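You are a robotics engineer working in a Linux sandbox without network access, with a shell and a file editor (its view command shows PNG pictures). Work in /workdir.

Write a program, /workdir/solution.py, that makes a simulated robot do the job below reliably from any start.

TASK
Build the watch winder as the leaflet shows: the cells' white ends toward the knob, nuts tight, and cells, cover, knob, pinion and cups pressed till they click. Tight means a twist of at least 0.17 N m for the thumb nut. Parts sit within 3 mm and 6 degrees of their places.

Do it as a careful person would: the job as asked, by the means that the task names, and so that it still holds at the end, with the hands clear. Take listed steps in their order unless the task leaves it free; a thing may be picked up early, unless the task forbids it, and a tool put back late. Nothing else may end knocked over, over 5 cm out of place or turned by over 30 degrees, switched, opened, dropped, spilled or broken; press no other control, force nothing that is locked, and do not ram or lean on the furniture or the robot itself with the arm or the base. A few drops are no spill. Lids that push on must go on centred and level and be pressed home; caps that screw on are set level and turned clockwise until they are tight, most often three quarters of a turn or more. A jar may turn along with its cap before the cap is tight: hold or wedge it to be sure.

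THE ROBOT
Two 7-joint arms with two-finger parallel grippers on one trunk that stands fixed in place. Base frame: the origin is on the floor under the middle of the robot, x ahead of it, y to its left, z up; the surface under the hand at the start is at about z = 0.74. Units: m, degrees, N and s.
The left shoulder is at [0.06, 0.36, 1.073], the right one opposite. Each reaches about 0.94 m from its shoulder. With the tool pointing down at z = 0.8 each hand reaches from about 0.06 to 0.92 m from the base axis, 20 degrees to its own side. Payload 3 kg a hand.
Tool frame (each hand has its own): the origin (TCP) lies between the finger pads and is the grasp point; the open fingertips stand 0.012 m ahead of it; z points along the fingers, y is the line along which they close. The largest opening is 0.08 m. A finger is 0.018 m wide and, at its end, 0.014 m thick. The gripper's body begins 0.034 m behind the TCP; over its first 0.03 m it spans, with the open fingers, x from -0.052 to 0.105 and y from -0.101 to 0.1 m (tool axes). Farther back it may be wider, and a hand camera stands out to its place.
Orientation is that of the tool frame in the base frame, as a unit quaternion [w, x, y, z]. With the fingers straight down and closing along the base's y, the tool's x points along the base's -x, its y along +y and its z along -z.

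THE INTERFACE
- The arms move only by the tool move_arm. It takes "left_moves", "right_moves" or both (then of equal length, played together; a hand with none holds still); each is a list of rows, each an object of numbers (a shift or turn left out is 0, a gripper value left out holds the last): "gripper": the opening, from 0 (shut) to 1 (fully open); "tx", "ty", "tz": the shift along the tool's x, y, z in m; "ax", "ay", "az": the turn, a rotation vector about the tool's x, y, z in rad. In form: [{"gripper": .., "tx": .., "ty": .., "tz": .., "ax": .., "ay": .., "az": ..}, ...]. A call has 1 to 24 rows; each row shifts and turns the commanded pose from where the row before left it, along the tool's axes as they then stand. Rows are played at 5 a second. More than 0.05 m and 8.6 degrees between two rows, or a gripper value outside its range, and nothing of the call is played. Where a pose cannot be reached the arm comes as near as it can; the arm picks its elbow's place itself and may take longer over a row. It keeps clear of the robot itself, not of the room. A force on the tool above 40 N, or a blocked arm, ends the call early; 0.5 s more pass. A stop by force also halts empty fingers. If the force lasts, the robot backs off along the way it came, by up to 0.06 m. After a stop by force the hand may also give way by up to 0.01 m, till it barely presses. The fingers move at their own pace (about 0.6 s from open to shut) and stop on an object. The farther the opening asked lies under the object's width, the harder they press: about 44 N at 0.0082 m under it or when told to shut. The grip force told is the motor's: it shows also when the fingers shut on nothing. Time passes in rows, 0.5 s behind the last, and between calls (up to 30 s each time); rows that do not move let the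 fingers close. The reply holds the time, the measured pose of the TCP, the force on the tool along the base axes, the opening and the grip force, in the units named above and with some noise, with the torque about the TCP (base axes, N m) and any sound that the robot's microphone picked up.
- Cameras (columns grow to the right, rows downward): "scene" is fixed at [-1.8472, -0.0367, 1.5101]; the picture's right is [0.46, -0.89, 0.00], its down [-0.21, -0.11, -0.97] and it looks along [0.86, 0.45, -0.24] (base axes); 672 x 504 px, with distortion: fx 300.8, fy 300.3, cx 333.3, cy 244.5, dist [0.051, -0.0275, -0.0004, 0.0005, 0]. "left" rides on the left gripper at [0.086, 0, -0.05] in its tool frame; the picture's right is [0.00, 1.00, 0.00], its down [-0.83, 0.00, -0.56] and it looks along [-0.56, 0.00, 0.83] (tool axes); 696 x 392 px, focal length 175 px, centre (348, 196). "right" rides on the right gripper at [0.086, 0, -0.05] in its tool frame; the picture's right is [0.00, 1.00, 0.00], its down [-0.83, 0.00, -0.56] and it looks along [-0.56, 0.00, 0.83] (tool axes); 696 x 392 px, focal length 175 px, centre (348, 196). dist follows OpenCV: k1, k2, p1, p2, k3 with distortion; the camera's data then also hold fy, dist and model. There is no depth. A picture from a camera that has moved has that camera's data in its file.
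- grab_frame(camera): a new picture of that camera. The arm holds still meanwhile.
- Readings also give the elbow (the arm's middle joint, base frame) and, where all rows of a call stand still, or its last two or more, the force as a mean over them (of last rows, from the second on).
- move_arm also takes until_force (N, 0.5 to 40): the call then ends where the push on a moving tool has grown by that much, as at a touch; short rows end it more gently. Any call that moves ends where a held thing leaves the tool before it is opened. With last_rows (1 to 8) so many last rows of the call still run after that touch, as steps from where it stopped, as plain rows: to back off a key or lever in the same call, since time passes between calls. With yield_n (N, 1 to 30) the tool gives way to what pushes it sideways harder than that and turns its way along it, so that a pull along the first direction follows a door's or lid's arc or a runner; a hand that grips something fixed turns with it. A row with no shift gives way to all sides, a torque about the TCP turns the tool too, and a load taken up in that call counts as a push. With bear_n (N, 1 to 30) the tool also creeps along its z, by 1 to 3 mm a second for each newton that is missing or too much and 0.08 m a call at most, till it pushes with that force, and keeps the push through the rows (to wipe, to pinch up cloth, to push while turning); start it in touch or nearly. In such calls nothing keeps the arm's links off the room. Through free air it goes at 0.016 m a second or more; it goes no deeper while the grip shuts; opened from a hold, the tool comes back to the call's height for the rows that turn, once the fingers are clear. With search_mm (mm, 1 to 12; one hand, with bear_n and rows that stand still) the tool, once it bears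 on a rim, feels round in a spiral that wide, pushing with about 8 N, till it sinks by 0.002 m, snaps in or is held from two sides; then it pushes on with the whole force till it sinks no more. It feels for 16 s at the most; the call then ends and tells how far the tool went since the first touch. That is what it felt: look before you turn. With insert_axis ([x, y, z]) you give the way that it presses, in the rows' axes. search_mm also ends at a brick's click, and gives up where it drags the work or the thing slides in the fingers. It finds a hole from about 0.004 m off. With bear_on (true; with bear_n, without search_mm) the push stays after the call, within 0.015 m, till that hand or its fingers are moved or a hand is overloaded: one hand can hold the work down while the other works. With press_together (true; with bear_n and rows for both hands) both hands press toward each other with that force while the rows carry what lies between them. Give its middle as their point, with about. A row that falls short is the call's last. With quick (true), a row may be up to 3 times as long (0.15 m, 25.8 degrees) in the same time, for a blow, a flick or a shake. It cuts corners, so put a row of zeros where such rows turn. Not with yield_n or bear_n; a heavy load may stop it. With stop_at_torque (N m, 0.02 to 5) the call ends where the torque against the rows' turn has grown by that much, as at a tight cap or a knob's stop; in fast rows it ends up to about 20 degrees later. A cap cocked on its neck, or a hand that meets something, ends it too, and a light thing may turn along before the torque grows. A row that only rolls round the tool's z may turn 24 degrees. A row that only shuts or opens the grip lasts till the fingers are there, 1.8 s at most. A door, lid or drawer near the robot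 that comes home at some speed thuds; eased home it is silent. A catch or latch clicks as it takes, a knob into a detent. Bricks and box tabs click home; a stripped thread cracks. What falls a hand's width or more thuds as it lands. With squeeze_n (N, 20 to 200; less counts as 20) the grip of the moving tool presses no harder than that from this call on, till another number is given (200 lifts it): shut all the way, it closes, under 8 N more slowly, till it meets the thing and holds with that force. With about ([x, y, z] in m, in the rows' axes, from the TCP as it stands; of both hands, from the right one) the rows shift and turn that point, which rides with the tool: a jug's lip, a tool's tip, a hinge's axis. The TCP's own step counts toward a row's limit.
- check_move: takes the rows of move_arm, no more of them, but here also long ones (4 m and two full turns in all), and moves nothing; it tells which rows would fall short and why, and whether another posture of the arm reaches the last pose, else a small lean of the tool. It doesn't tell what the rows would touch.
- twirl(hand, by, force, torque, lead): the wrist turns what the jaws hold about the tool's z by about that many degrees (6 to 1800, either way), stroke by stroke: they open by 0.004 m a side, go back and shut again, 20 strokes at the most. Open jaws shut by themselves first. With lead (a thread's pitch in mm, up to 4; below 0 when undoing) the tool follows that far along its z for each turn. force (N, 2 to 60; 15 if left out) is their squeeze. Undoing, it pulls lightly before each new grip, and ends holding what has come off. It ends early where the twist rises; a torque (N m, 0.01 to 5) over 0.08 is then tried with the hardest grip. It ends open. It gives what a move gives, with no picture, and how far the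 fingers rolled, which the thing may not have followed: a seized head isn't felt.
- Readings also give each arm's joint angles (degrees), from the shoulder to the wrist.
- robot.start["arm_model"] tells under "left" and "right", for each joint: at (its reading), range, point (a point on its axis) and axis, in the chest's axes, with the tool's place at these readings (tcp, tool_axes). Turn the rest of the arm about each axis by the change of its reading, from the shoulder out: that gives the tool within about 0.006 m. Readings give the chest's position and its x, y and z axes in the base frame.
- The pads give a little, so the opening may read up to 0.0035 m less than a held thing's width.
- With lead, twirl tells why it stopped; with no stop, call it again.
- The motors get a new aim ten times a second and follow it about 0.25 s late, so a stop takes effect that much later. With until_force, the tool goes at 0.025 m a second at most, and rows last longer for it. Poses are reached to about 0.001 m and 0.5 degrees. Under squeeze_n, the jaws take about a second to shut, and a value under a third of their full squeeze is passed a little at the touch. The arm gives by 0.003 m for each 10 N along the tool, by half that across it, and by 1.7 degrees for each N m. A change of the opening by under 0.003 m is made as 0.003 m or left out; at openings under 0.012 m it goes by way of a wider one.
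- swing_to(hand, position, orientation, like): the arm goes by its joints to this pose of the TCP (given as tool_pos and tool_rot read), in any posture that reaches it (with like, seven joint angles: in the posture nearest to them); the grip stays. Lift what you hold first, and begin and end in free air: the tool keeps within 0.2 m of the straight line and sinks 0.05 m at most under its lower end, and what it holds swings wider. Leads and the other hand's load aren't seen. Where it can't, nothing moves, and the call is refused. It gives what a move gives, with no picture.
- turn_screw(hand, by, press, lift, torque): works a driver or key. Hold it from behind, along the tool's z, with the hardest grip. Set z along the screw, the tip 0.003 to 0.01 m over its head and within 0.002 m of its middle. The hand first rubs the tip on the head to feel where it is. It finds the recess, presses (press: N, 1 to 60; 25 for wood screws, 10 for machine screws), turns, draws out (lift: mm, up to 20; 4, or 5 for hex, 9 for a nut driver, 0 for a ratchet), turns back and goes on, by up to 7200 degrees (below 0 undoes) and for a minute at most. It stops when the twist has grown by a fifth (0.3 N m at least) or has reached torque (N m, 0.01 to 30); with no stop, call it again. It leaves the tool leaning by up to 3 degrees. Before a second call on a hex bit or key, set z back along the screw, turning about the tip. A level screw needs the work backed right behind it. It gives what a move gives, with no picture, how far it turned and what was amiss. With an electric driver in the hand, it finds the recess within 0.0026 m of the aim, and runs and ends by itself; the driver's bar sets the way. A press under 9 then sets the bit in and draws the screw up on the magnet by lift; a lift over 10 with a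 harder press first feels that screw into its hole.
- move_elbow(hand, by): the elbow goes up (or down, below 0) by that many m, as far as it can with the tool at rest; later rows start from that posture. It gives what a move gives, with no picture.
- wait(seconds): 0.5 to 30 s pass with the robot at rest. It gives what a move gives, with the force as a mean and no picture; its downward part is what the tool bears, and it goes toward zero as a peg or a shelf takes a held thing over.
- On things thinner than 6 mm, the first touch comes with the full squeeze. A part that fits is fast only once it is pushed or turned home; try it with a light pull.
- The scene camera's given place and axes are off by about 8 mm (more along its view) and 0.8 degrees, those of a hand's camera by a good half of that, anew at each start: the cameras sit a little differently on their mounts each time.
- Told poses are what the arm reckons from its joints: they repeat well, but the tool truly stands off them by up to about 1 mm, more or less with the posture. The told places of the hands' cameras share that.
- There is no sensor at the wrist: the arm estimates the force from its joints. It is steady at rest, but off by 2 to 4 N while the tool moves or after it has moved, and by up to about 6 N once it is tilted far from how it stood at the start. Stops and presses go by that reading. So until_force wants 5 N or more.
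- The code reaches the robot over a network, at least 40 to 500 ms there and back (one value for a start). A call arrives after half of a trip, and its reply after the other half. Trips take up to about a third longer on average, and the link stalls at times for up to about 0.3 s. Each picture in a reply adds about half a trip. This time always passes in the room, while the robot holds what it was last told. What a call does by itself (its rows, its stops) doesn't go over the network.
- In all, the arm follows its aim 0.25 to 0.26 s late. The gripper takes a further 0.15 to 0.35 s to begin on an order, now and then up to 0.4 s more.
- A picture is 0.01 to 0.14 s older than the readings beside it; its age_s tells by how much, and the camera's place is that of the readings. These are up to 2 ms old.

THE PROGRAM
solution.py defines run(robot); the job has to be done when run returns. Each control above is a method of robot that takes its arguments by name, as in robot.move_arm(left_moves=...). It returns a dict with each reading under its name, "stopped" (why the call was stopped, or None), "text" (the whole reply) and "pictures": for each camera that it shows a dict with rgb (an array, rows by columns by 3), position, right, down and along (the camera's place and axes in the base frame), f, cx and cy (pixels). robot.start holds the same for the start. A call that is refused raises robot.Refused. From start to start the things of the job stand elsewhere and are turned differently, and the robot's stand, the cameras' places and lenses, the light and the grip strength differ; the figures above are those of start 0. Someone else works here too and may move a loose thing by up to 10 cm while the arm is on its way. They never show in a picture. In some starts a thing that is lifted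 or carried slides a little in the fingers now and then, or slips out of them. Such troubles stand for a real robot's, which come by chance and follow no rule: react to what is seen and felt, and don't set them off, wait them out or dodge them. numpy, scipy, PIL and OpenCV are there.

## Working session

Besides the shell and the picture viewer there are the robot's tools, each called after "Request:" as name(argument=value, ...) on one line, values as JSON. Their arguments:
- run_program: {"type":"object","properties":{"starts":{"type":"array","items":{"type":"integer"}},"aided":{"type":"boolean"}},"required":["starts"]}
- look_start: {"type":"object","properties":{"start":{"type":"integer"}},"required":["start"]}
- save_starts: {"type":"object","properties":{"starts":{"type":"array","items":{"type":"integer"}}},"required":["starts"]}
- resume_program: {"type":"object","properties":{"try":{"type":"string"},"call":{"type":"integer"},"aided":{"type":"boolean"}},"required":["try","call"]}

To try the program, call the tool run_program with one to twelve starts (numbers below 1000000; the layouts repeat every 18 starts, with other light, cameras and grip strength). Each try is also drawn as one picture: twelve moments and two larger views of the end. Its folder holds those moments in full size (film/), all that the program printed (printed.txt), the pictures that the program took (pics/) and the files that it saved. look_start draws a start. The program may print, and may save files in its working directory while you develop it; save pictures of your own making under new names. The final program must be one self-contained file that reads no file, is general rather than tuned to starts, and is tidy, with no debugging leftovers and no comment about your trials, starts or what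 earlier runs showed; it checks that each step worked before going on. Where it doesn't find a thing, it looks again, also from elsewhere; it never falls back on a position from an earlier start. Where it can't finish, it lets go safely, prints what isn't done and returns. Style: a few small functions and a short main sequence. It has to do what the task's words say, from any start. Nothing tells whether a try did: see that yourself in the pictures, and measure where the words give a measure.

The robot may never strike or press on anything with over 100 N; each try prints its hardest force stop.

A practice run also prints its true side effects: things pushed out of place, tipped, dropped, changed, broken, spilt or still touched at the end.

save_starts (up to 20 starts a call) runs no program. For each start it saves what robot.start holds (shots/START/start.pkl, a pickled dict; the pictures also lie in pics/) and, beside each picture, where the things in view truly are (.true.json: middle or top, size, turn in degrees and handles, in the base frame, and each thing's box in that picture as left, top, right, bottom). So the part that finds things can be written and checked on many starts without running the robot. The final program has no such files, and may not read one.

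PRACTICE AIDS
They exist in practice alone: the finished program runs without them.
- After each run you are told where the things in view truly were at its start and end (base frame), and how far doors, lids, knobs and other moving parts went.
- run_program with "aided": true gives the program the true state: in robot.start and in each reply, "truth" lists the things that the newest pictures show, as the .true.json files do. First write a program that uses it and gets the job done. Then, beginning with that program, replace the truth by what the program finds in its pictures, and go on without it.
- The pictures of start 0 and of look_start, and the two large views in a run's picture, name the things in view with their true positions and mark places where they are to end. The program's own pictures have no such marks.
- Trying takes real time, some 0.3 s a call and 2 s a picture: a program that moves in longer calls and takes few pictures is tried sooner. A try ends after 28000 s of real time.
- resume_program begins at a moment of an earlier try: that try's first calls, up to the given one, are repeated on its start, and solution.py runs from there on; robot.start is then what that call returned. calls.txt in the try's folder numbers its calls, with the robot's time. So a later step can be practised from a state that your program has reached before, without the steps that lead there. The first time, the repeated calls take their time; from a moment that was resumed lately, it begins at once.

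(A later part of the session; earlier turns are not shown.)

Request:
run_program(starts=[1012,1013,1014,1015,1016,1017,1018,1019,1020,1021,1022,1023], aided=false)

```text
start 1012: the program ran to its end; ended at 1663 s after 1046 calls; force stops 0; side effects: none; picture: runs/047_start1012/film.png
truly, at the start (base frame, m): winder base middle [0.724, -0.105, 0.775], turned -163.0 degrees; motor middle [0.7, 0.18, 0.759], turned 71.0 degrees; small gear middle [0.693, 0.017, 0.747], turned -67.0 degrees; large gear middle [0.591, 0.374, 0.756], turned -88.0 degrees; spacer middle [0.783, 0.133, 0.754], turned 71.0 degrees; small gear middle [0.724, 0.347, 0.747], turned -160.0 degrees; large gear middle [0.498, 0.249, 0.756], turned 73.0 degrees; spacer middle [0.837, 0.042, 0.754], turned -107.0 degrees; brass bridge middle [0.54, -0.099, 0.757], turned -97.0 degrees; gold watch middle [0.512, -0.421, 0.758], turned 178.0 degrees; silver watch middle [0.785, -0.345, 0.758], turned 159.0 degrees; cell middle [0.656, 0.229, 0.747], turned -157.0 degrees; cell middle [0.485, 0.144, 0.747], turned -116.0 degrees; cell cover middle [0.592, 0.228, 0.75], turned -85.0 degrees; red pinion middle [0.615, 0.124, 0.747], turned 62.0 degrees; thumb nut middle [0.872, -0.296, 0.747], turned -128.0 degrees
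truly, at the end (base frame, m): winder base middle [0.714, -0.145, 0.775], turned 178.0 degrees; motor middle [0.714, -0.166, 0.767], turned -2.0 degrees; large gear middle [0.766, -0.168, 0.792], turned 141.0 degrees; spacer middle [0.615, -0.161, 0.776], turned 131.0 degrees; large gear middle [0.662, -0.163, 0.792], turned -39.0 degrees; spacer middle [0.811, -0.17, 0.776], turned -125.0 degrees; brass bridge middle [0.714, -0.166, 0.794], turned 178.0 degrees; gold watch middle [0.765, -0.168, 0.83], turned 178.0 degrees; silver watch middle [0.661, -0.163, 0.83], turned 179.0 degrees; cell cover middle [0.716, -0.107, 0.773], turned 178.0 degrees; watch cup middle [0.662, -0.163, 0.813], turned -127.0 degrees; thumb nut middle [0.616, -0.161, 0.803], turned 87.0 degrees; watch cup middle [0.766, -0.168, 0.813], turned -8.0 degrees; speed knob middle [0.63, -0.104, 0.77], turned -20.0 degrees; cooling coil middle [0.58, 0.78, 0.782], turned -90.0 degrees
Attempt 1: the thumb nut slipped out of the fingers.
The watch winder is built.

start 1013: the program ran to its end; ended at 1473 s after 868 calls; force stops 1, the hardest at 40 N; side effects: none; picture: runs/047_start1013/film.png
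truly, at the start (base frame, m): winder base middle [0.647, -0.077, 0.775], turned -88.0 degrees; motor middle [0.638, 0.248, 0.759], turned 71.0 degrees; small gear middle [0.776, 0.329, 0.747], turned -106.0 degrees; large gear middle [0.852, 0.325, 0.756], turned 80.0 degrees; spacer middle [0.712, 0.189, 0.754], turned -54.0 degrees; small gear middle [0.694, 0.335, 0.747], turned -126.0 degrees; large gear middle [0.562, 0.42, 0.756], turned -94.0 degrees; spacer middle [0.482, 0.121, 0.754], turned 20.0 degrees; brass bridge middle [0.492, -0.032, 0.757], turned -90.0 degrees; gold watch middle [0.755, -0.515, 0.758], turned -32.0 degrees; silver watch middle [0.785, -0.408, 0.758], turned -35.0 degrees; cell middle [0.769, 0.075, 0.747], turned -45.0 degrees; cell middle [0.807, -0.149, 0.747], turned 47.0 degrees; cell cover middle [0.532, 0.295, 0.75], turned -112.0 degrees; red pinion middle [0.775, -0.068, 0.747], turned 105.0 degrees; thumb nut middle [0.635, -0.307, 0.747], turned -63.0 degrees
truly, at the end (base frame, m): winder base middle [0.644, -0.077, 0.775], turned -87.0 degrees; motor middle [0.664, -0.076, 0.767], turned 92.0 degrees; small gear middle [0.663, -0.058, 0.783], turned -154.0 degrees; large gear middle [0.662, -0.024, 0.792], turned 39.0 degrees; spacer middle [0.66, 0.022, 0.776], turned -81.0 degrees; small gear middle [0.665, -0.094, 0.783], turned -163.0 degrees; large gear middle [0.666, -0.128, 0.792], turned -131.0 degrees; spacer middle [0.669, -0.174, 0.776], turned 21.0 degrees; brass bridge middle [0.664, -0.076, 0.794], turned -87.0 degrees; gold watch middle [0.661, -0.024, 0.83], turned -88.0 degrees; silver watch middle [0.666, -0.128, 0.83], turned -87.0 degrees; cell cover middle [0.606, -0.079, 0.773], turned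 -87.0 degrees; red pinion middle [0.664, -0.076, 0.782], turned 137.0 degrees; thumb nut middle [0.669, -0.174, 0.803], turned -33.0 degrees; watch cup middle [0.662, -0.024, 0.813], turned -133.0 degrees; thumb nut middle [0.659, 0.022, 0.803], turned -36.0 degrees
The watch winder is built.

start 1014: the program ran to its end; ended at 1293 s after 848 calls; force stops 0; side effects: none; picture: runs/047_start1014/film.png
truly, at the start (base frame, m): winder base middle [0.677, -0.019, 0.775], turned -89.0 degrees; motor middle [0.49, -0.18, 0.759], turned 2.0 degrees; small gear middle [0.822, 0.022, 0.747], turned 164.0 degrees; large gear middle [0.783, -0.041, 0.756], turned -2.0 degrees; spacer middle [0.811, 0.277, 0.754], turned 6.0 degrees; small gear middle [0.498, 0.275, 0.747], turned -96.0 degrees; large gear middle [0.665, 0.285, 0.756], turned 58.0 degrees; spacer middle [0.585, 0.162, 0.754], turned -145.0 degrees; brass bridge middle [0.531, -0.016, 0.757], turned -87.0 degrees; gold watch middle [0.722, -0.247, 0.758], turned 170.0 degrees; silver watch middle [0.831, -0.291, 0.758], turned 132.0 degrees; cell middle [0.651, 0.445, 0.747], turned 35.0 degrees; cell middle [0.529, 0.402, 0.747], turned 51.0 degrees; cell cover middle [0.772, 0.183, 0.75], turned -112.0 degrees; red pinion middle [0.797, 0.089, 0.747], turned -67.0 degrees; thumb nut middle [0.588, -0.385, 0.747], turned -112.0 degrees
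truly, at the end (base frame, m): winder base middle [0.676, -0.018, 0.775], turned -89.0 degrees; motor middle [0.696, -0.018, 0.767], turned 91.0 degrees; small gear middle [0.696, 0.0, 0.783], turned -164.0 degrees; large gear middle [0.696, 0.034, 0.792], turned -17.0 degrees; spacer middle [0.695, 0.08, 0.776], turned -41.0 degrees; small gear middle [0.696, -0.036, 0.783], turned -124.0 degrees; large gear middle [0.697, -0.07, 0.792], turned 20.0 degrees; spacer middle [0.697, -0.116, 0.776], turned -144.0 degrees; brass bridge middle [0.696, -0.018, 0.794], turned -89.0 degrees; gold watch middle [0.695, 0.034, 0.83], turned -89.0 degrees; silver watch middle [0.697, -0.069, 0.83], turned -89.0 degrees; cell cover middle [0.638, -0.019, 0.773], turned -89.0 degrees; red pinion middle [0.696, -0.018, 0.782], turned -97.0 degrees; thumb nut middle [0.697, -0.116, 0.803], turned -85.0 degrees; watch cup middle [0.697, -0.07, 0.813], turned -104.0 degrees; thumb nut middle [0.695, 0.08, 0.803], turned -45.0 degrees
The watch winder is built.

start 1015: the program ran to its end; ended at 1556 s after 921 calls; force stops 0; side effects: none; picture: runs/047_start1015/film.png
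truly, at the start (base frame, m): winder base middle [0.784, 0.02, 0.775], turned -17.0 degrees; motor middle [0.726, 0.281, 0.759], turned -29.0 degrees; small gear middle [0.546, 0.116, 0.747], turned -156.0 degrees; large gear middle [0.552, 0.262, 0.756], turned 46.0 degrees; spacer middle [0.68, 0.276, 0.754], turned 95.0 degrees; small gear middle [0.624, 0.253, 0.747], turned 15.0 degrees; large gear middle [0.703, 0.155, 0.756], turned 44.0 degrees; spacer middle [0.728, 0.22, 0.754], turned -11.0 degrees; brass bridge middle [0.614, -0.073, 0.757], turned -89.0 degrees; gold watch middle [0.711, -0.188, 0.758], turned 140.0 degrees; silver watch middle [0.693, -0.324, 0.758], turned -39.0 degrees; cell middle [0.895, 0.394, 0.747], turned 177.0 degrees; cell middle [0.542, 0.049, 0.747], turned 171.0 degrees; cell cover middle [0.598, 0.397, 0.75], turned -81.0 degrees; red pinion middle [0.527, 0.201, 0.747], turned -79.0 degrees; thumb nut middle [0.565, -0.511, 0.747], turned -157.0 degrees
truly, at the end (base frame, m): winder base middle [0.734, -0.025, 0.775], turned -65.0 degrees; motor middle [0.752, -0.017, 0.767], turned -66.0 degrees; small gear middle [0.759, -0.033, 0.783], turned -132.0 degrees; large gear middle [0.731, 0.03, 0.792], turned 42.0 degrees; spacer middle [0.712, 0.072, 0.776], turned 89.0 degrees; small gear middle [0.745, -0.001, 0.783], turned 8.0 degrees; large gear middle [0.774, -0.065, 0.792], turned 66.0 degrees; spacer middle [0.793, -0.106, 0.776], turned 29.0 degrees; brass bridge middle [0.752, -0.018, 0.794], turned -66.0 degrees; gold watch middle [0.731, 0.03, 0.83], turned -66.0 degrees; silver watch middle [0.773, -0.064, 0.83], turned -61.0 degrees; cell cover middle [0.699, -0.041, 0.773], turned -66.0 degrees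; red pinion middle [0.752, -0.017, 0.782], turned -83.0 degrees; thumb nut middle [0.793, -0.106, 0.803], turned -98.0 degrees; watch cup middle [0.731, 0.03, 0.813], turned 20.0 degrees; thumb nut middle [0.711, 0.072, 0.803], turned 172.0 degrees
The watch winder is built.

start 1016: the program ran to its end; ended at 1178 s after 806 calls; force stops 0; side effects: none; picture: runs/047_start1016/film.png
truly, at the start (base frame, m): winder base middle [0.567, -0.13, 0.775], turned -94.0 degrees; motor middle [0.395, 0.296, 0.759], turned -134.0 degrees; small gear middle [0.73, 0.408, 0.747], turned 84.0 degrees; large gear middle [0.576, 0.092, 0.756], turned 43.0 degrees; spacer middle [0.527, 0.158, 0.754], turned 14.0 degrees; small gear middle [0.595, 0.277, 0.747], turned -152.0 degrees; large gear middle [0.52, 0.264, 0.756], turned 98.0 degrees; spacer middle [0.518, 0.195, 0.754], turned 131.0 degrees; brass bridge middle [0.444, -0.099, 0.757], turned -95.0 degrees; gold watch middle [0.704, -0.082, 0.758], turned -138.0 degrees; silver watch middle [0.538, -0.323, 0.758], turned -53.0 degrees; cell middle [0.673, 0.103, 0.747], turned 39.0 degrees; cell middle [0.692, 0.04, 0.747], turned 13.0 degrees; cell cover middle [0.455, 0.295, 0.75], turned -90.0 degrees; red pinion middle [0.626, 0.15, 0.747], turned -20.0 degrees; thumb nut middle [0.386, 0.023, 0.747], turned -164.0 degrees
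truly, at the end (base frame, m): winder base middle [0.567, -0.13, 0.775], turned -95.0 degrees; motor middle [0.586, -0.131, 0.767], turned -95.0 degrees; small gear middle [0.588, -0.114, 0.783], turned 33.0 degrees; large gear middle [0.582, -0.183, 0.792], turned 39.0 degrees; spacer middle [0.579, -0.229, 0.776], turned 10.0 degrees; small gear middle [0.585, -0.15, 0.783], turned 173.0 degrees; large gear middle [0.591, -0.08, 0.792], turned 64.0 degrees; brass bridge middle [0.587, -0.132, 0.794], turned -95.0 degrees; gold watch middle [0.59, -0.08, 0.83], turned -95.0 degrees; silver watch middle [0.581, -0.184, 0.83], turned -95.0 degrees; cell cover middle [0.529, -0.127, 0.773], turned -95.0 degrees; red pinion middle [0.586, -0.131, 0.782], turned -53.0 degrees; thumb nut middle [0.579, -0.229, 0.803], turned 173.0 degrees; watch cup middle [0.591, -0.08, 0.813], turned 168.0 degrees; thumb nut middle [0.594, -0.034, 0.803], turned 47.0 degrees; watch cup middle [0.582, -0.183, 0.813], turned -50.0 degrees
The watch winder is built.

start 1017: the program ran to its end; ended at 1174 s after 838 calls; force stops 0; side effects: none; picture: runs/047_start1017/film.png
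truly, at the start (base frame, m): winder base middle [0.625, -0.181, 0.775], turned -102.0 degrees; motor middle [0.525, 0.182, 0.759], turned -46.0 degrees; large gear middle [0.592, 0.149, 0.756], turned -114.0 degrees; spacer middle [0.564, 0.024, 0.754], turned -140.0 degrees; small gear middle [0.598, -0.028, 0.747], turned -153.0 degrees; large gear middle [0.665, 0.059, 0.756], turned -41.0 degrees; spacer middle [0.583, 0.277, 0.754], turned -2.0 degrees; brass bridge middle [0.362, -0.108, 0.757], turned -91.0 degrees; gold watch middle [0.457, -0.49, 0.758], turned 11.0 degrees; silver watch middle [0.556, -0.461, 0.758], turned -127.0 degrees; cell middle [0.729, 0.209, 0.747], turned -44.0 degrees; cell middle [0.449, 0.093, 0.747], turned 98.0 degrees; cell cover middle [0.391, 0.256, 0.75], turned -132.0 degrees; red pinion middle [0.501, -0.079, 0.747], turned -16.0 degrees; thumb nut middle [0.346, -0.524, 0.747], turned 179.0 degrees; watch cup middle [0.469, -0.375, 0.754], turned -171.0 degrees
truly, at the end (base frame, m): winder base middle [0.615, -0.181, 0.775], turned -92.0 degrees; motor middle [0.635, -0.182, 0.767], turned -92.0 degrees; small gear middle [0.634, -0.199, 0.783], turned -127.0 degrees; large gear middle [0.637, -0.129, 0.792], turned -116.0 degrees; spacer middle [0.631, -0.28, 0.776], turned -127.0 degrees; large gear middle [0.633, -0.233, 0.792], turned 16.0 degrees; spacer middle [0.64, -0.084, 0.776], turned -35.0 degrees; brass bridge middle [0.635, -0.181, 0.794], turned -92.0 degrees; gold watch middle [0.637, -0.129, 0.83], turned -92.0 degrees; silver watch middle [0.633, -0.234, 0.83], turned -91.0 degrees; cell cover middle [0.577, -0.179, 0.773], turned -92.0 degrees; red pinion middle [0.635, -0.182, 0.782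], turned -3.0 degrees; thumb nut middle [0.639, -0.084, 0.803], turned -124.0 degrees; watch cup middle [0.637, -0.129, 0.813], turned -129.0 degrees; thumb nut middle [0.631, -0.28, 0.803], turned 151.0 degrees; watch cup middle [0.633, -0.233, 0.813], turned -23.0 degrees
The watch winder is built.

start 1018: the program ran to its end; ended at 1359 s after 843 calls; force stops 0; side effects: none; picture: runs/047_start1018/film.png
truly, at the start (base frame, m): winder base middle [0.525, -0.13, 0.775], turned -90.0 degrees; motor middle [0.44, 0.158, 0.759], turned -88.0 degrees; small gear middle [0.679, 0.021, 0.747], turned 136.0 degrees; large gear middle [0.359, 0.24, 0.756], turned -139.0 degrees; spacer middle [0.329, 0.324, 0.754], turned 169.0 degrees; small gear middle [0.436, 0.236, 0.747], turned 153.0 degrees; large gear middle [0.563, 0.089, 0.756], turned 127.0 degrees; spacer middle [0.687, -0.107, 0.754], turned 174.0 degrees; brass bridge middle [0.357, -0.199, 0.757], turned -102.0 degrees; gold watch middle [0.544, -0.446, 0.758], turned 170.0 degrees; silver watch middle [0.548, -0.311, 0.758], turned -26.0 degrees; cell middle [0.519, 0.236, 0.747], turned -172.0 degrees; cell middle [0.486, 0.074, 0.747], turned 102.0 degrees; cell cover middle [0.632, 0.282, 0.75], turned 18.0 degrees; red pinion middle [0.413, 0.003, 0.747], turned -63.0 degrees; thumb nut middle [0.433, -0.099, 0.747], turned 167.0 degrees
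truly, at the end (base frame, m): winder base middle [0.525, -0.131, 0.775], turned -90.0 degrees; motor middle [0.544, -0.13, 0.767], turned -90.0 degrees; small gear middle [0.545, -0.112, 0.783], turned 74.0 degrees; large gear middle [0.544, -0.079, 0.792], turned -165.0 degrees; spacer middle [0.545, -0.032, 0.776], turned 138.0 degrees; small gear middle [0.545, -0.148, 0.782], turned 122.0 degrees; large gear middle [0.545, -0.183, 0.792], turned 112.0 degrees; spacer middle [0.545, -0.228, 0.776], turned -126.0 degrees; brass bridge middle [0.545, -0.131, 0.794], turned -90.0 degrees; gold watch middle [0.545, -0.079, 0.83], turned -90.0 degrees; silver watch middle [0.544, -0.183, 0.83], turned -90.0 degrees; cell cover middle [0.487, -0.131, 0.773], turned -90.0 degrees; red pinion middle [0.544, -0.13, 0.782], turned -63.0 degrees; thumb nut middle [0.545, -0.229, 0.803], turned -154.0 degrees; watch cup middle [0.545, -0.183, 0.813], turned 158.0 degrees; thumb nut middle [0.545, -0.033, 0.803], turned -122.0 degrees
The watch winder is built.

start 1019: the program ran to its end; ended at 1418 s after 842 calls; force stops 0; side effects: none; picture: runs/047_start1019/film.png
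truly, at the start (base frame, m): winder base middle [0.632, -0.061, 0.775], turned -83.0 degrees; motor middle [0.694, 0.097, 0.759], turned -108.0 degrees; small gear middle [0.505, 0.017, 0.747], turned -132.0 degrees; large gear middle [0.372, 0.189, 0.756], turned 99.0 degrees; spacer middle [0.511, 0.337, 0.754], turned -23.0 degrees; small gear middle [0.533, 0.179, 0.747], turned 24.0 degrees; large gear middle [0.469, 0.281, 0.756], turned 98.0 degrees; spacer middle [0.399, 0.262, 0.754], turned 174.0 degrees; brass bridge middle [0.417, -0.102, 0.757], turned -68.0 degrees; gold watch middle [0.523, -0.372, 0.758], turned -49.0 degrees; silver watch middle [0.632, -0.337, 0.758], turned -143.0 degrees; cell middle [0.685, 0.159, 0.747], turned -4.0 degrees; cell middle [0.531, -0.121, 0.747], turned 73.0 degrees; cell cover middle [0.635, 0.34, 0.75], turned 65.0 degrees; red pinion middle [0.583, 0.166, 0.747], turned 126.0 degrees; thumb nut middle [0.377, -0.544, 0.747], turned -171.0 degrees
truly, at the end (base frame, m): winder base middle [0.632, -0.061, 0.775], turned -83.0 degrees; motor middle [0.652, -0.058, 0.767], turned -83.0 degrees; small gear middle [0.654, -0.076, 0.783], turned -125.0 degrees; large gear middle [0.645, -0.006, 0.792], turned 97.0 degrees; spacer middle [0.639, 0.039, 0.776], turned -62.0 degrees; small gear middle [0.649, -0.04, 0.783], turned 0.0 degrees; large gear middle [0.658, -0.11, 0.792], turned 75.0 degrees; spacer middle [0.664, -0.156, 0.776], turned 166.0 degrees; brass bridge middle [0.651, -0.058, 0.794], turned -83.0 degrees; gold watch middle [0.644, -0.007, 0.83], turned -83.0 degrees; silver watch middle [0.658, -0.11, 0.83], turned -82.0 degrees; cell cover middle [0.594, -0.065, 0.773], turned 97.0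 degrees; red pinion middle [0.652, -0.058, 0.782], turned 103.0 degrees; thumb nut middle [0.664, -0.155, 0.803], turned -114.0 degrees; watch cup middle [0.645, -0.006, 0.813], turned -36.0 degrees; thumb nut middle [0.639, 0.039, 0.803], turned 150.0 degrees
The watch winder is built.

start 1020: the program ran to its end; ended at 1988 s after 1241 calls; force stops 0; side effects: none; picture: runs/047_start1020/film.png
truly, at the start (base frame, m): winder base middle [0.664, -0.072, 0.775], turned 95.0 degrees; motor middle [0.827, -0.029, 0.759], turned 68.0 degrees; small gear middle [0.552, 0.035, 0.747], turned -84.0 degrees; large gear middle [0.852, 0.223, 0.756], turned -151.0 degrees; spacer middle [0.6, 0.351, 0.754], turned 81.0 degrees; small gear middle [0.72, 0.26, 0.747], turned -26.0 degrees; large gear middle [0.796, 0.406, 0.756], turned -58.0 degrees; spacer middle [0.641, 0.44, 0.754], turned -98.0 degrees; brass bridge middle [0.495, -0.095, 0.757], turned -89.0 degrees; gold watch middle [0.488, -0.256, 0.758], turned -92.0 degrees; silver watch middle [0.692, -0.318, 0.758], turned -136.0 degrees; cell middle [0.642, 0.156, 0.747], turned 91.0 degrees; cell middle [0.705, 0.207, 0.747], turned 175.0 degrees; cell cover middle [0.579, 0.287, 0.75], turned -25.0 degrees; red pinion middle [0.49, 0.093, 0.747], turned 21.0 degrees; thumb nut middle [0.792, -0.416, 0.747], turned 140.0 degrees
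truly, at the end (base frame, m): winder base middle [0.664, -0.073, 0.775], turned 95.0 degrees; motor middle [0.644, -0.074, 0.767], turned 95.0 degrees; large gear middle [0.648, -0.126, 0.792], turned -136.0 degrees; spacer middle [0.652, -0.172, 0.776], turned 66.0 degrees; large gear middle [0.639, -0.022, 0.792], turned -99.0 degrees; spacer middle [0.635, 0.023, 0.776], turned -158.0 degrees; brass bridge middle [0.644, -0.074, 0.794], turned -85.0 degrees; gold watch middle [0.648, -0.125, 0.83], turned 96.0 degrees; silver watch middle [0.638, -0.022, 0.83], turned 96.0 degrees; cell cover middle [0.702, -0.069, 0.773], turned -85.0 degrees; thumb nut middle [0.652, -0.172, 0.803], turned 172.0 degrees; watch cup middle [0.639, -0.022, 0.813], turned 34.0 degrees; thumb nut middle [0.635, 0.023, 0.803], turned 167.0 degrees; watch cup middle [0.648, -0.126, 0.813], turned -129.0 degrees; speed knob middle [0.694, 0.016, 0.77], turned -6.0 degrees
Attempt 1: the large gear slipped out of the fingers.
Attempt 2: the large gear slipped out of the fingers.
Attempt 1: the spacer slipped out of the fingers.
Attempt 2: the spacer slipped out of the fingers.
Attempt 1: the spacer slipped out of the fingers.
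The watch winder is built.

start 1021: the program ran to its end; ended at 1728 s after 1011 calls; force stops 0; side effects: none; picture: runs/047_start1021/film.png
truly, at the start (base frame, m): winder base middle [0.761, 0.02, 0.775], turned -33.0 degrees; motor middle [0.822, -0.131, 0.759], turned 77.0 degrees; small gear middle [0.737, 0.351, 0.747], turned -116.0 degrees; large gear middle [0.765, 0.25, 0.756], turned -41.0 degrees; spacer middle [0.807, 0.173, 0.754], turned 85.0 degrees; small gear middle [0.67, 0.432, 0.747], turned 112.0 degrees; large gear middle [0.885, 0.385, 0.756], turned -111.0 degrees; spacer middle [0.856, 0.224, 0.754], turned 45.0 degrees; brass bridge middle [0.585, -0.019, 0.757], turned -88.0 degrees; gold watch middle [0.786, -0.282, 0.758], turned 130.0 degrees; silver watch middle [0.892, -0.198, 0.758], turned 99.0 degrees; cell middle [0.549, 0.329, 0.747], turned -70.0 degrees; cell middle [0.677, 0.233, 0.747], turned -121.0 degrees; cell cover middle [0.789, 0.496, 0.75], turned 27.0 degrees; red pinion middle [0.529, 0.211, 0.747], turned 158.0 degrees; thumb nut middle [0.615, -0.157, 0.747], turned -73.0 degrees
truly, at the end (base frame, m): winder base middle [0.719, 0.017, 0.775], turned -70.0 degrees; motor middle [0.738, 0.024, 0.767], turned 110.0 degrees; small gear middle [0.731, 0.041, 0.783], turned -138.0 degrees; large gear middle [0.756, -0.024, 0.792], turned -21.0 degrees; spacer middle [0.772, -0.067, 0.776], turned 98.0 degrees; small gear middle [0.744, 0.007, 0.782], turned 87.0 degrees; large gear middle [0.72, 0.073, 0.792], turned -143.0 degrees; spacer middle [0.704, 0.117, 0.776], turned 66.0 degrees; brass bridge middle [0.738, 0.024, 0.794], turned -70.0 degrees; gold watch middle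 [0.72, 0.073, 0.83], turned -70.0 degrees; silver watch middle [0.755, -0.024, 0.83], turned -70.0 degrees; cell cover middle [0.683, 0.004, 0.773], turned -70.0 degrees; red pinion middle [0.738, 0.024, 0.782], turned 149.0 degrees; thumb nut middle [0.771, -0.068, 0.803], turned -41.0 degrees; watch cup middle [0.72, 0.073, 0.813], turned 111.0 degrees; thumb nut middle [0.704, 0.116, 0.803], turned -12.0 degrees
The watch winder is built.

start 1022: the program ran to its end; ended at 1442 s after 983 calls; force stops 0; side effects: none; picture: runs/047_start1022/film.png
truly, at the start (base frame, m): winder base middle [0.71, 0.005, 0.775], turned -88.0 degrees; motor middle [0.607, 0.374, 0.759], turned 110.0 degrees; small gear middle [0.666, 0.502, 0.747], turned 20.0 degrees; large gear middle [0.83, 0.179, 0.756], turned 76.0 degrees; spacer middle [0.748, 0.285, 0.754], turned 83.0 degrees; small gear middle [0.814, 0.124, 0.747], turned -162.0 degrees; large gear middle [0.881, 0.053, 0.756], turned 146.0 degrees; spacer middle [0.578, 0.479, 0.754], turned 63.0 degrees; brass bridge middle [0.577, 0.045, 0.757], turned -101.0 degrees; gold watch middle [0.883, -0.165, 0.758], turned 174.0 degrees; silver watch middle [0.783, -0.214, 0.758], turned -50.0 degrees; cell middle [0.894, 0.307, 0.747], turned -121.0 degrees; cell middle [0.543, 0.354, 0.747], turned 17.0 degrees; cell cover middle [0.706, 0.375, 0.75], turned 158.0 degrees; red pinion middle [0.82, 0.31, 0.747], turned 71.0 degrees; thumb nut middle [0.734, -0.319, 0.747], turned 5.0 degrees
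truly, at the end (base frame, m): winder base middle [0.709, 0.005, 0.775], turned -88.0 degrees; motor middle [0.729, 0.006, 0.767], turned 92.0 degrees; small gear middle [0.73, -0.012, 0.783], turned -37.0 degrees; large gear middle [0.727, 0.058, 0.792], turned 93.0 degrees; spacer middle [0.733, -0.092, 0.776], turned 85.0 degrees; large gear middle [0.731, -0.046, 0.792], turned -4.0 degrees; spacer middle [0.725, 0.103, 0.776], turned 6.0 degrees; brass bridge middle [0.73, 0.005, 0.794], turned -88.0 degrees; gold watch middle [0.728, 0.057, 0.83], turned -88.0 degrees; silver watch middle [0.731, -0.047, 0.83], turned -88.0 degrees; cell cover middle [0.671, 0.003, 0.773], turned 92.0 degrees; red pinion middle [0.729, 0.006, 0.782], turned 27.0 degrees; thumb nut middle [0.725, 0.104, 0.803], turned 21.0 degrees; watch cup middle [0.727, 0.058, 0.813], turned 2.0 degrees; thumb nut middle [0.733, -0.092, 0.803], turned -84.0 degrees; watch cup middle [0.731, -0.046, 0.813], turned -35.0 degrees
The watch winder is built.

start 1023: the program ran to its end; ended at 2005 s after 1196 calls; force stops 0; side effects: none; picture: runs/047_start1023/film.png
truly, at the start (base frame, m): winder base middle [0.617, 0.059, 0.775], turned -5.0 degrees; motor middle [0.611, 0.173, 0.759], turned 124.0 degrees; small gear middle [0.487, 0.289, 0.747], turned 20.0 degrees; large gear middle [0.737, 0.334, 0.756], turned 150.0 degrees; spacer middle [0.727, 0.166, 0.754], turned -23.0 degrees; small gear middle [0.661, 0.244, 0.747], turned 99.0 degrees; large gear middle [0.661, 0.471, 0.756], turned 25.0 degrees; spacer middle [0.407, 0.288, 0.754], turned -171.0 degrees; brass bridge middle [0.397, 0.001, 0.757], turned -86.0 degrees; gold watch middle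 [0.629, -0.102, 0.758], turned -119.0 degrees; silver watch middle [0.692, -0.402, 0.758], turned 46.0 degrees; cell middle [0.686, 0.185, 0.747], turned 74.0 degrees; cell middle [0.552, 0.217, 0.747], turned -28.0 degrees; cell cover middle [0.512, 0.403, 0.75], turned 38.0 degrees; red pinion middle [0.49, 0.188, 0.747], turned 64.0 degrees; thumb nut middle [0.452, -0.26, 0.747], turned 93.0 degrees
truly, at the end (base frame, m): winder base middle [0.607, 0.058, 0.775], turned -4.0 degrees; motor middle [0.608, 0.078, 0.767], turned 176.0 degrees; small gear middle [0.59, 0.08, 0.783], turned 75.0 degrees; large gear middle [0.557, 0.082, 0.792], turned -148.0 degrees; spacer middle [0.51, 0.086, 0.776], turned 66.0 degrees; small gear middle [0.626, 0.077, 0.783], turned 154.0 degrees; large gear middle [0.66, 0.074, 0.792], turned 52.0 degrees; spacer middle [0.706, 0.071, 0.776], turned -111.0 degrees; brass bridge middle [0.609, 0.079, 0.794], turned -4.0 degrees; gold watch middle [0.557, 0.082, 0.83], turned -5.0 degrees; silver watch middle [0.659, 0.074, 0.83], turned -5.0 degrees; cell cover middle [0.604, 0.02, 0.773], turned -4.0 degrees; red pinion middle [0.608, 0.078, 0.782], turned 120.0 degrees; thumb nut middle [0.706, 0.071, 0.803], turned 168.0 degrees; watch cup middle [0.66, 0.074, 0.813], turned 51.0 degrees; thumb nut middle [0.51, 0.086, 0.803], turned -155.0 degrees
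Attempt 1: the large gear slipped out of the fingers.
Attempt 1: the spacer slipped out of the fingers.
Attempt 1: the spacer slipped out of the fingers.
Attempt 2: the spacer slipped out of the fingers.
The watch winder is built.
```

View /workdir/runs/047_start1012/film.png

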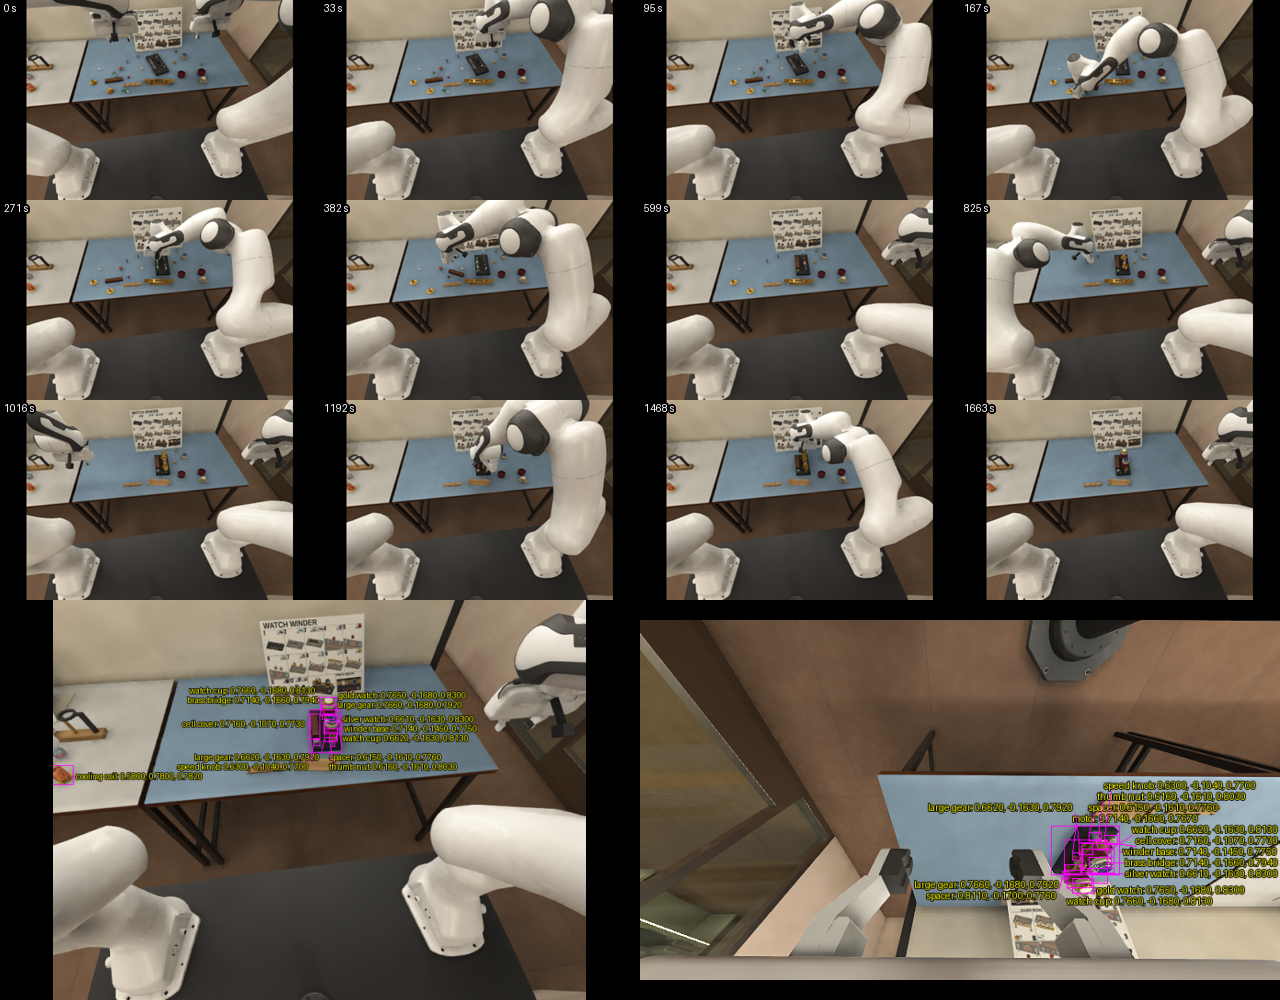

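```bash
cd /workdir; for s in 1012 1015 1020; do ls runs/047_start$s runs/047_start$s/film; ls runs/047_start$s/pics | tail -8; done; sed -n 1380,1790p solution.py
```

```text
runs/047_start1012:
calls.txt
film
film.png
pics
printed.txt
solution.py

runs/047_start1012/film:
00_0s.png
01_33s.png
02_95s.png
03_167s.png
04_271s.png
05_382s.png
06_599s.png
07_825s.png
08_1016s.png
09_1192s.png
10_1468s.png
11_1663s.png
982_right.json
982_right.png
991_right.json
991_right.png
994_right.json
994_right.png
996_right.json
996_right.png
runs/047_start1015:
calls.txt
film
film.png
pics
printed.txt
solution.py

runs/047_start1015/film:
00_0s.png
01_35s.png
02_95s.png
03_175s.png
04_243s.png
05_378s.png
06_530s.png
07_816s.png
08_959s.png
09_1126s.png
10_1401s.png
11_1556s.png
960_right.json
960_right.png
963_right.json
963_right.png
965_right.json
965_right.png
977_right.json
977_right.png
runs/047_start1020:
calls.txt
film
film.png
pics
printed.txt
solution.py

runs/047_start1020/film:
00_0s.png
01_59s.png
02_128s.png
03_201s.png
04_320s.png
05_497s.png
06_682s.png
07_887s.png
08_1094s.png
09_1351s.png
10_1661s.png
11_1988s.png
955_right.json
955_right.png
964_right.json
964_right.png
968_right.json
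968_right.png
970_right.json
970_right.png
    ways = np.insert(circle(2), 2, 0, 1)[slice(6, None, 12) if kind.tilt % 180 else slice(None)]
    best = room.query(thing.place[:2])[0] + gain, None, None
    for turn, way in itertools.product((0, 6, -6) if kind.long else (0,), ways):
        free, steps = touches, []
        for length in np.arange(0.015, 0.3, 0.015):
            steps.append(level @ pose(yaw=turn) @ pose(way * length) @ np.linalg.inv(level))
            moved = Thing(kind, steps[-1] @ thing.pose)
            free = [touch for touch in free
                    if bench.allows(touch.arm, steps[-1] @ touch.tool, touch.width, thing, margin=MM)]
            if (not (free and bench.table.holds(moved.place + (0, 0, 0.01), -0.05))
                    or any(moved.touches(other, -1.5 * MM) for other in others)):
                break
            won = min(room.query(moved.place[:2])[0], 0.11 if kind.long else 0.06)
            rating = won - 0.04 * length - 3 * MM * bool(turn)
            if length > 0.02 and rating > best[0]:
                best = rating, free[0], (steps[0], steps[-1])
    return best[1:]


def turnover(bench, grasp):
    """A pose on the table at which the hand leans as far as it can the other way, and so stands its thing up."""
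    return stopover(bench, grasp, hand=leaned((0, 0, 15), 0, LEANS[int(grasp.offset[2, 0] < 0)]))


def landing(bench, grasp, seat=None, keep_clear=()):
    """A stopover; a thing that the hand cannot turn level is set down as it was taken up."""
    place = stopover(bench, grasp, seat, keep_clear)
    if place is None and grasp.thing.perched:
        return stopover(bench, grasp, None, keep_clear, pose((0, 0, 15 * MM), turn=grasp.tool[:3, :3]))
    return place


def reaches_over(arm, point, limit=0.99):
    return arm.strain(hand_pose(point + (0, 0, 0.02), arm.easy_yaw(point))).max() < limit


def workable(bench, base, spare=0.0):
    """Whether a base in this pose leaves an upright hand room and reach at each seat and at the bridge."""
    places = np.array([seat.on(base)[:3, 3] for seat in SEATS])
    feet = carry(np.linalg.inv(bench.leaflet.pose), places) * (1, 1, 0)
    hands = [thing.pose @ leaned((0, 0, BRIDGE.grip), 0, 0) for thing in bench.loose if thing.kind is BRIDGE]
    return (not LEAFLET.solids[0].holds(feet, 0.077 + spare).any()
            and all(any(reaches_over(arm, place, 0.98 - spare / 0.24) for arm in bench.arms) for place in places)
            and not any(Thing(piece, hand).touches(Thing(BASE, base), 5 * MM + spare / 2)
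                        for hand in hands for piece in (HOUSING, hand_shape(42))))


def base_route(bench):
    """Poses along which to slide the base to a workable place, and the loose things that lie in that way."""
    start, others = np.array([*bench.base.place[:2], yaw_of(bench.base.pose)]), bench.things(but=bench.base)
    points = cloud_of(others)
    owners = np.repeat(np.arange(len(others)), [len(other.kind.cloud) for other in others])
    near = (np.linalg.norm(points - bench.base.place, axis=1) < 0.35) & (points[:, 2] < TABLE + 0.04)
    points, owners, best = points[near], owners[near], (np.inf, None, None)
    for change in itertools.product(np.arange(-0.15, 0.01, 0.01), np.arange(-0.1, 0.11, 0.02), range(-90, 91, 10)):
        cost = np.linalg.norm(np.multiply(change, (1, 1, 0.0015)))
        if cost < best[0]:
            route = [pose((x, y, TABLE), yaw) for x, y, yaw in np.linspace(start, start + change, 9)[1:]]
            swept = np.any([solid.holds(carry(np.linalg.inv(step), points), 8 * MM)
                            for step in route for solid in DRAGGED], 0)
            in_way = [others[owner] for owner in set(owners[swept])]
            cost += sum(0.1 if thing in bench.loose and thing.kind is not BRIDGE else np.inf for thing in in_way)
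            if cost < best[0] and workable(bench, route[-1], spare=0.012):
                best = cost, route, in_way
    if not best[1]:
        raise Trouble("there is no room to draw the base within reach")
    return best[1:]


def base_grasp(bench, route):
    """A grasp of the base, by the motor's pocket and the front edge, that can follow the route."""
    for lean, yaw, arm in itertools.product((0, 3, -3, 6, -6), (0, 180), bench.arms):
        offset = leaned((0, -23.5, BASE.grip + 6 - 12), yaw, lean) @ pose((0, 0, -6 * MM))
        if all(bench.allows(arm, step @ offset, 0.071, but=bench.base) for step in (bench.base.pose, *route)):
            return Grasp(arm, bench.base, offset, 0.0625)
    raise Trouble("no hand gets hold of the base")


# ---------------------------------------------------------------- taking and setting down

def approach(bench, grasp):
    """Looks at a thing twice on the way down to it; tells whether it lies as the grasp was chosen for."""
    arm, thing, chosen, views = grasp.arm, grasp.thing, grasp.tool, []
    for height in (TRAVEL, chosen[2, 3] + 55 * MM):
        bench.travel(arm, at_height(grasp.tool, height), opening=grasp.width + 10 * MM)
        views.append(arm.look())
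        update_around(bench, views[-1], thing.place)
        if not alike(chosen, grasp.tool):
            return False
    if measure(thing, views[-1:], bench.things(but=thing)) < 0.3:
        bench.loose.remove(thing)
        raise Trouble(f"the {thing.kind.name} is not where it was")
    if thing.kind is CELL:
        turn_to_white_end(thing, views[-1], bench.things(but=thing))
    if thing.kind in WATCHES and not turn_to_crown(thing, views):
        turn_to_crown(thing, views + look_round(bench, thing), lead=0)
        bench.travel(arm, views[-1].tool, opening=grasp.width + 10 * MM)
    return alike(chosen, grasp.tool) and has_room(bench, grasp, 0, 1.03)


def pick(bench, grasp):
    """Takes a thing up; tells whether it was there to be taken in that grasp."""
    arm, thing = grasp.arm, grasp.thing
    for other in bench.arms:
        other.handled = thing if other is arm else None
    if not approach(bench, grasp):
        return False
    bench.loose.remove(thing)
    bench.failed.append(grasp.tool)
    arm.sink(raised(grasp.tool, 35 * MM), grasp.tool)
    arm.settle(grasp.tool)
    arm.grip(0, squeeze=20)
    if not max(grasp.width - 8.5 * MM, 6.5 * MM) < arm.opening < grasp.width + 2.5 * MM:
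        arm.let_go()
        raise Trouble(f"the fingers did not close on the {thing.kind.name}")
    bench.failed.pop()
    held = np.linalg.inv(grasp.offset)
    held[[0, 2], 3] = carry(np.linalg.inv(arm.tool), thing.place)[[0, 2]]
    grasp.offset, arm.grasp = np.linalg.inv(held), grasp
    arm.lift(0.02)
    check_hold(grasp, arm.look())
    return True


def set_down(bench, grasp, place):
    arm, thing, goal = grasp.arm, grasp.thing, place @ grasp.offset
    bench.travel(arm, bench.over(arm, goal))
    update_around(bench, arm.look(), place[:3, 3])
    if any(Thing(thing.kind, place).touches(other, 5 * MM) for other in bench.things()):
        raise Trouble(f"the place for the {thing.kind.name} is taken")
    arm.move(raised(goal, -0.5 * MM), step=2.5 * MM, until_force=6)
    if arm.tool[2, 3] > goal[2, 3] + grasp.sag:
        grasp.sag = arm.tool[2, 3] - goal[2, 3] + 3 * MM
        bench.shunned.append(Thing(thing.kind, place))
        raise Trouble(f"the {thing.kind.name} met something on its way down")
    arm.let_go()
    arm.handled = settled(thing.kind, place)
    bench.loose.append(arm.handled)


def relocate(bench, grasp, place):
    """Takes a thing up and sets it down elsewhere; one that lay awry is then looked at, unless it stands on end."""
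    if pick(bench, grasp):
        set_down(bench, grasp, place)
        if (grasp.thing.kind.tilt or grasp.thing.perched) and not grasp.arm.handled.kind.tall:
            inspect(bench, [grasp.arm.handled])


def slide(bench, touch, steps):
    """Draws a thing into the open with the fingertips pressed on its top."""
    arm, thing = touch.arm, touch.thing
    if approach(bench, touch):
        bench.loose.remove(thing)
        arm.grip(touch.width)
        arm.press(touch.tool)
        arm.follow([step @ arm.tool for step in steps], step=4 * MM, bear_n=14)
        arm.lift()
        inspect(bench, [Thing(thing.kind, steps[-1] @ thing.pose), thing])


def shift(bench, thing, seat=None, keep_clear=()):
    """Moves a thing to a free place; if no hand gets at it, what is in the way goes first, or it is slid out."""
    for utmost, gain in ((0.5, np.inf if thing.perched else 0.01), (1, -np.inf)):
        first = first_to_move(bench, thing, utmost)
        for grasp in itertools.islice(pinches(bench, first, utmost), 4 * bool(first)):
            purpose = (seat, keep_clear) if first is thing else (None, [first, *keep_clear])
            place = landing(bench, grasp, *purpose)
            if place is not None:
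                return relocate(bench, grasp, place)
        touch, steps = slide_route(bench, thing, gain)
        if touch:
            return slide(bench, touch, steps)
    bench.loose.remove(thing)
    raise Trouble(f"no hand can bring the {thing.kind.name} nearer")


def stand_up(bench, thing, seat):
    """Turns a toppled thing back by about a right angle."""
    for grasp in turning_grasps(bench, thing):
        place = turnover(bench, grasp)
        if place is not None:
            return relocate(bench, grasp, place)
    return shift(bench, thing, seat)


def take(bench, seat):
    """Takes up a part in a grasp that brings it to its seat, by way of other places if need be."""
    for _ in range(12):
        parts = bench.parts(seat.kind)
        if not parts:
            raise Trouble(f"the {seat.kind.name} is not to be seen")
        part = min(parts, key=lambda part: apart(part.pose, seat.on(bench.base.pose)) - part.perched)
        grasp = not part.perched and direct_grasp(bench, parts, seat)
        if not grasp:
            (stand_up if part.kind.tilt and not part.perched else shift)(bench, part, seat)
        elif pick(bench, grasp):
            return grasp
    raise Trouble(f"the {seat.kind.name} could not be taken up")


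def drag_base(bench, route):
    """Slides the base along the route by its motor pocket and its front edge."""
    grasp = base_grasp(bench, route)
    arm = grasp.arm
    for height in (TRAVEL, TABLE + 0.07):
        bench.travel(arm, at_height(grasp.tool, height), opening=grasp.width + 8.5 * MM)
        if locate_base(bench, [arm.look()]) > 10 * MM:
            return
    arm.settle(raised(grasp.tool, 35 * MM))
    if arm.press(raised(grasp.tool, 4 * MM)) > 0 and arm.wiggle(grasp.tool) > 4 * MM:
        raise Trouble("the finger did not find the motor's pocket")
    arm.move(at_height(arm.tool, grasp.tool[2, 3]))
    arm.grip(0)
    for step in route:
        if not arm.move(step @ grasp.offset, step=8 * MM):
            break
    bench.base.pose = at_height(levelled(grasp.load.pose), TABLE)
    arm.let_go()
    bench.travel(arm, at_height(arm.tool, TRAVEL))
    locate_base(bench, [arm.look()])


def bring_base_in_reach(bench):
    for _ in range(8):
        if workable(bench, bench.base.pose):
            return
        route, in_way = base_route(bench)
        if in_way:
            shift(bench, in_way[0], keep_clear=[Thing(BASE, step) for step in route])
        else:
            drag_base(bench, route)
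    raise Trouble("the base is still out of reach")


# ---------------------------------------------------------------- fitting

def aim(bench, grasp, seat):
    """Brings a held part down over its seat, measuring the base on the way."""
    arm = grasp.arm
    for _ in range(3):
        turns = seatings(bench, grasp, seat)
        if not turns:
            break
        grasp.offset, bench.last_grasp, arm.clicked = pose(yaw=turns[0][1]) @ grasp.offset, grasp, False
        bench.travel(arm, bench.over(arm, bench.goal(grasp, seat)))
        if locate_base(bench, [arm.look()]) < 6 * MM:
            arm.sink(raised(bench.goal(grasp, seat), (seat.guide + 12) * MM))
            view = arm.look()
            if check_hold(grasp, view) < 0.15:
                raise Trouble(f"the {seat.kind.name} sits askew in the fingers")
            if locate_base(bench, [view]) < 6 * MM:
                return
    raise Trouble(f"the {seat.kind.name} does not get to its seat")


def check_hold(grasp, view):
    """Makes up for a part having slid down in the fingers, or a watch having turned; returns how well it is seen."""
    load = grasp.load
    slides = [(0, 0, -sunk) for sunk in np.arange(4, (load.kind.height - grasp.offset[2, 3]) / MM + 11, 4)]
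    agreement = best_fit(load, [view], (), (4, 2, 1.5), (0.4, 0.4, 4, 0, 0, 0), slides)
    sunk = grasp.load.place[2] - load.place[2]
    if sunk > 1.5 * MM:
        grasp.offset = raised(grasp.offset, sunk)
    if load.kind in WATCHES and turn_to_crown(load, [view]):
        grasp.offset = pose(yaw=yaw_of(grasp.load.pose) - yaw_of(load.pose)) @ grasp.offset
    return agreement


def insert(arm, seat, goal):
    """Feels a held part onto its guide and pushes it down; a nut is left on top of its thread."""
    hung = (seat.stop + 3) * MM
    for search in (3, 4, 5):
        arm.settle(raised(goal, (seat.guide + 3) * MM))
        height = arm.press(goal)
        if height > hung:
            height = arm.wiggle(goal, search)
        if height < hung:
            break
    else:
        raise Trouble(f"the {seat.kind.name} does not go in")
    if seat.kind is not NUT and (seat.click or height > 1.5 * MM) and not arm.clicked:
        arm.grip(0)
        arm.press(at_height(arm.tool, goal[2, 3]), 12 if seat.kind.shiny else 24)


def press_home(arm, seat, goal):
    """Presses a part with the shut fingertips till it clicks."""
    top = at_height(goal, TABLE + (seat.place[2] + seat.click + 12) * MM)
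    arm.grip(0)
    arm.settle(raised(top, 12 * MM))
    for force in (6, 26, 33):
        if arm.press(top, force) > (seat.stop + 2) * MM or arm.clicked:
            break
    arm.lift()
    if not arm.clicked:
        raise Trouble(f"the {seat.kind.name} does not click")


def screw_down(arm, goal):
    """Spins a nut down in strokes over the wrist's whole range, and tightens it by the twist."""
    roll, rows = 23.9, 11
    start = hand_pose(goal[:3, 3] + (0, 0, 1.5 * MM), arm.easy_yaw(goal[:3, 3]) + roll * rows / 2)
    arm.grasp = None
    for _ in range(8):
        arm.grip(0.03)
        arm.play([{"az": -np.radians(roll)}] * max(1, round((roll * rows / 2 - arm.wrist_turn(arm.tool)) / roll)))
        arm.move(start)
        arm.settle(start)
        arm.play([{"gripper": 0}] + [{"az": np.radians(roll), "tz": roll / 360 * MM}] * rows, squeeze_n=25)
    arm.grip(0.03)
    arm.play([{"az": -np.radians(roll)}] * 5)
    stops = 0
    for _ in range(5):
        arm.settle(hand_pose(start[:3, 3], arm.easy_yaw(goal[:3, 3])))
        arm.call(arm.robot.twirl, hand=arm.name, by=720, force=60, torque=0.25, lead=1)
        stops += "torque asked" in arm.text
        if stops == 2:
            return
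    raise Trouble("the thumb nut does not come tight")


def seen_in_seat(bench, arm, seat):
    """The part that the arm's camera sees in or just over a seat, if there is one."""
    views = [arm.look()]
    locate_base(bench, views)
    part = Thing(seat.kind, raised(seat.on(bench.base.pose), seat.stop / 3 * MM))
    agreement = refine([part], views, (1, 1, 3, 0, 0, 0), [bench.base, *bench.seated()], (5, 3, 2, 1.5))
    if seat.kind in WATCHES:
        turn_to_crown(part, views)
    return part if agreement > 0.3 else None


def confirm(bench, arm, seat):
    """Looks whether a part that has been let go lies in its seat; one that stands high or turned is loose again."""
    part = seen_in_seat(bench, arm, seat)
    if not part:
        raise Trouble(f"the {seat.kind.name} is not in its seat")
    error = np.linalg.inv(seat.on(bench.base.pose)) @ part.pose
    if error[2, 3] > 3.5 * MM or abs(yaw_of(error)) > 5.5:
        bench.loose.append(part)
        raise Trouble(f"the {seat.kind.name} does not sit right")


def left_in_seat(bench, seat):
    """Whether an earlier attempt has left a missing part in its seat; the hand stays over it."""
    grasp = bench.last_grasp
    if not (grasp and bench.missing(seat.kind)):
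        return False
    bench.travel(grasp.arm, raised(bench.goal(grasp, seat), (seat.stop + 40) * MM), opening=grasp.width + 10 * MM)
    return bool(seen_in_seat(bench, grasp.arm, seat)) or grasp.arm.clicked


def fit(bench, seat):
    """Takes a part, puts it in its seat and makes it fast."""
    if not left_in_seat(bench, seat):
        grasp = take(bench, seat)
        aim(bench, grasp, seat)
        insert(grasp.arm, seat, bench.goal(grasp, seat))
    arm, goal = bench.last_grasp.arm, bench.goal(bench.last_grasp, seat)
    arm.handled = Thing(seat.kind, seat.on(bench.base.pose))
    if seat.kind is NUT:
        screw_down(arm, goal)
    arm.let_go()
    if not seat.click:
        confirm(bench, arm, seat)
    elif not arm.clicked:
        press_home(arm, seat, goal)
    bench.done.append(seat)
    bench.last_grasp = None


# ---------------------------------------------------------------- the job

def free_hands(bench):
    """Sets down whatever a hand still holds."""
    for arm in bench.arms:
        if arm.grasp:
            place = landing(bench, arm.grasp)
            if place is None:
                raise Trouble(f"there is no room to set the {arm.grasp.thing.kind.name} down")
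            arm.lift()
            set_down(bench, arm.grasp, place)
            inspect(bench, [arm.handled])


def persist(bench, step, *arguments, attempts=10):
    """Runs a step with free hands; if it fails, again after a new look round."""
    for attempt in range(attempts):
        try:
            free_hands(bench)
            if attempt or not bench.surveys:
                survey(bench)
            return step(bench, *arguments)
        except (Trouble, ValueError, IndexError, cv2.error) as trouble:
            print(f"Attempt {attempt + 1}: {trouble}.")
    raise Trouble("the attempts are used up")


def run(robot):
    bench = Bench(robot)
    try:
        persist(bench, bring_base_in_reach)
        for seat in SEATS:
            persist(bench, fit, seat)
        print("The watch winder is built.")
    except Trouble as trouble:
        print(f"Stopped: {trouble}. Not fitted: {', '.join(seat.kind.name for seat in SEATS[len(bench.done):])}.")
    try:
        persist(bench, Bench.park, attempts=3)
    except Trouble:
        print("The arms are not parked.")
```

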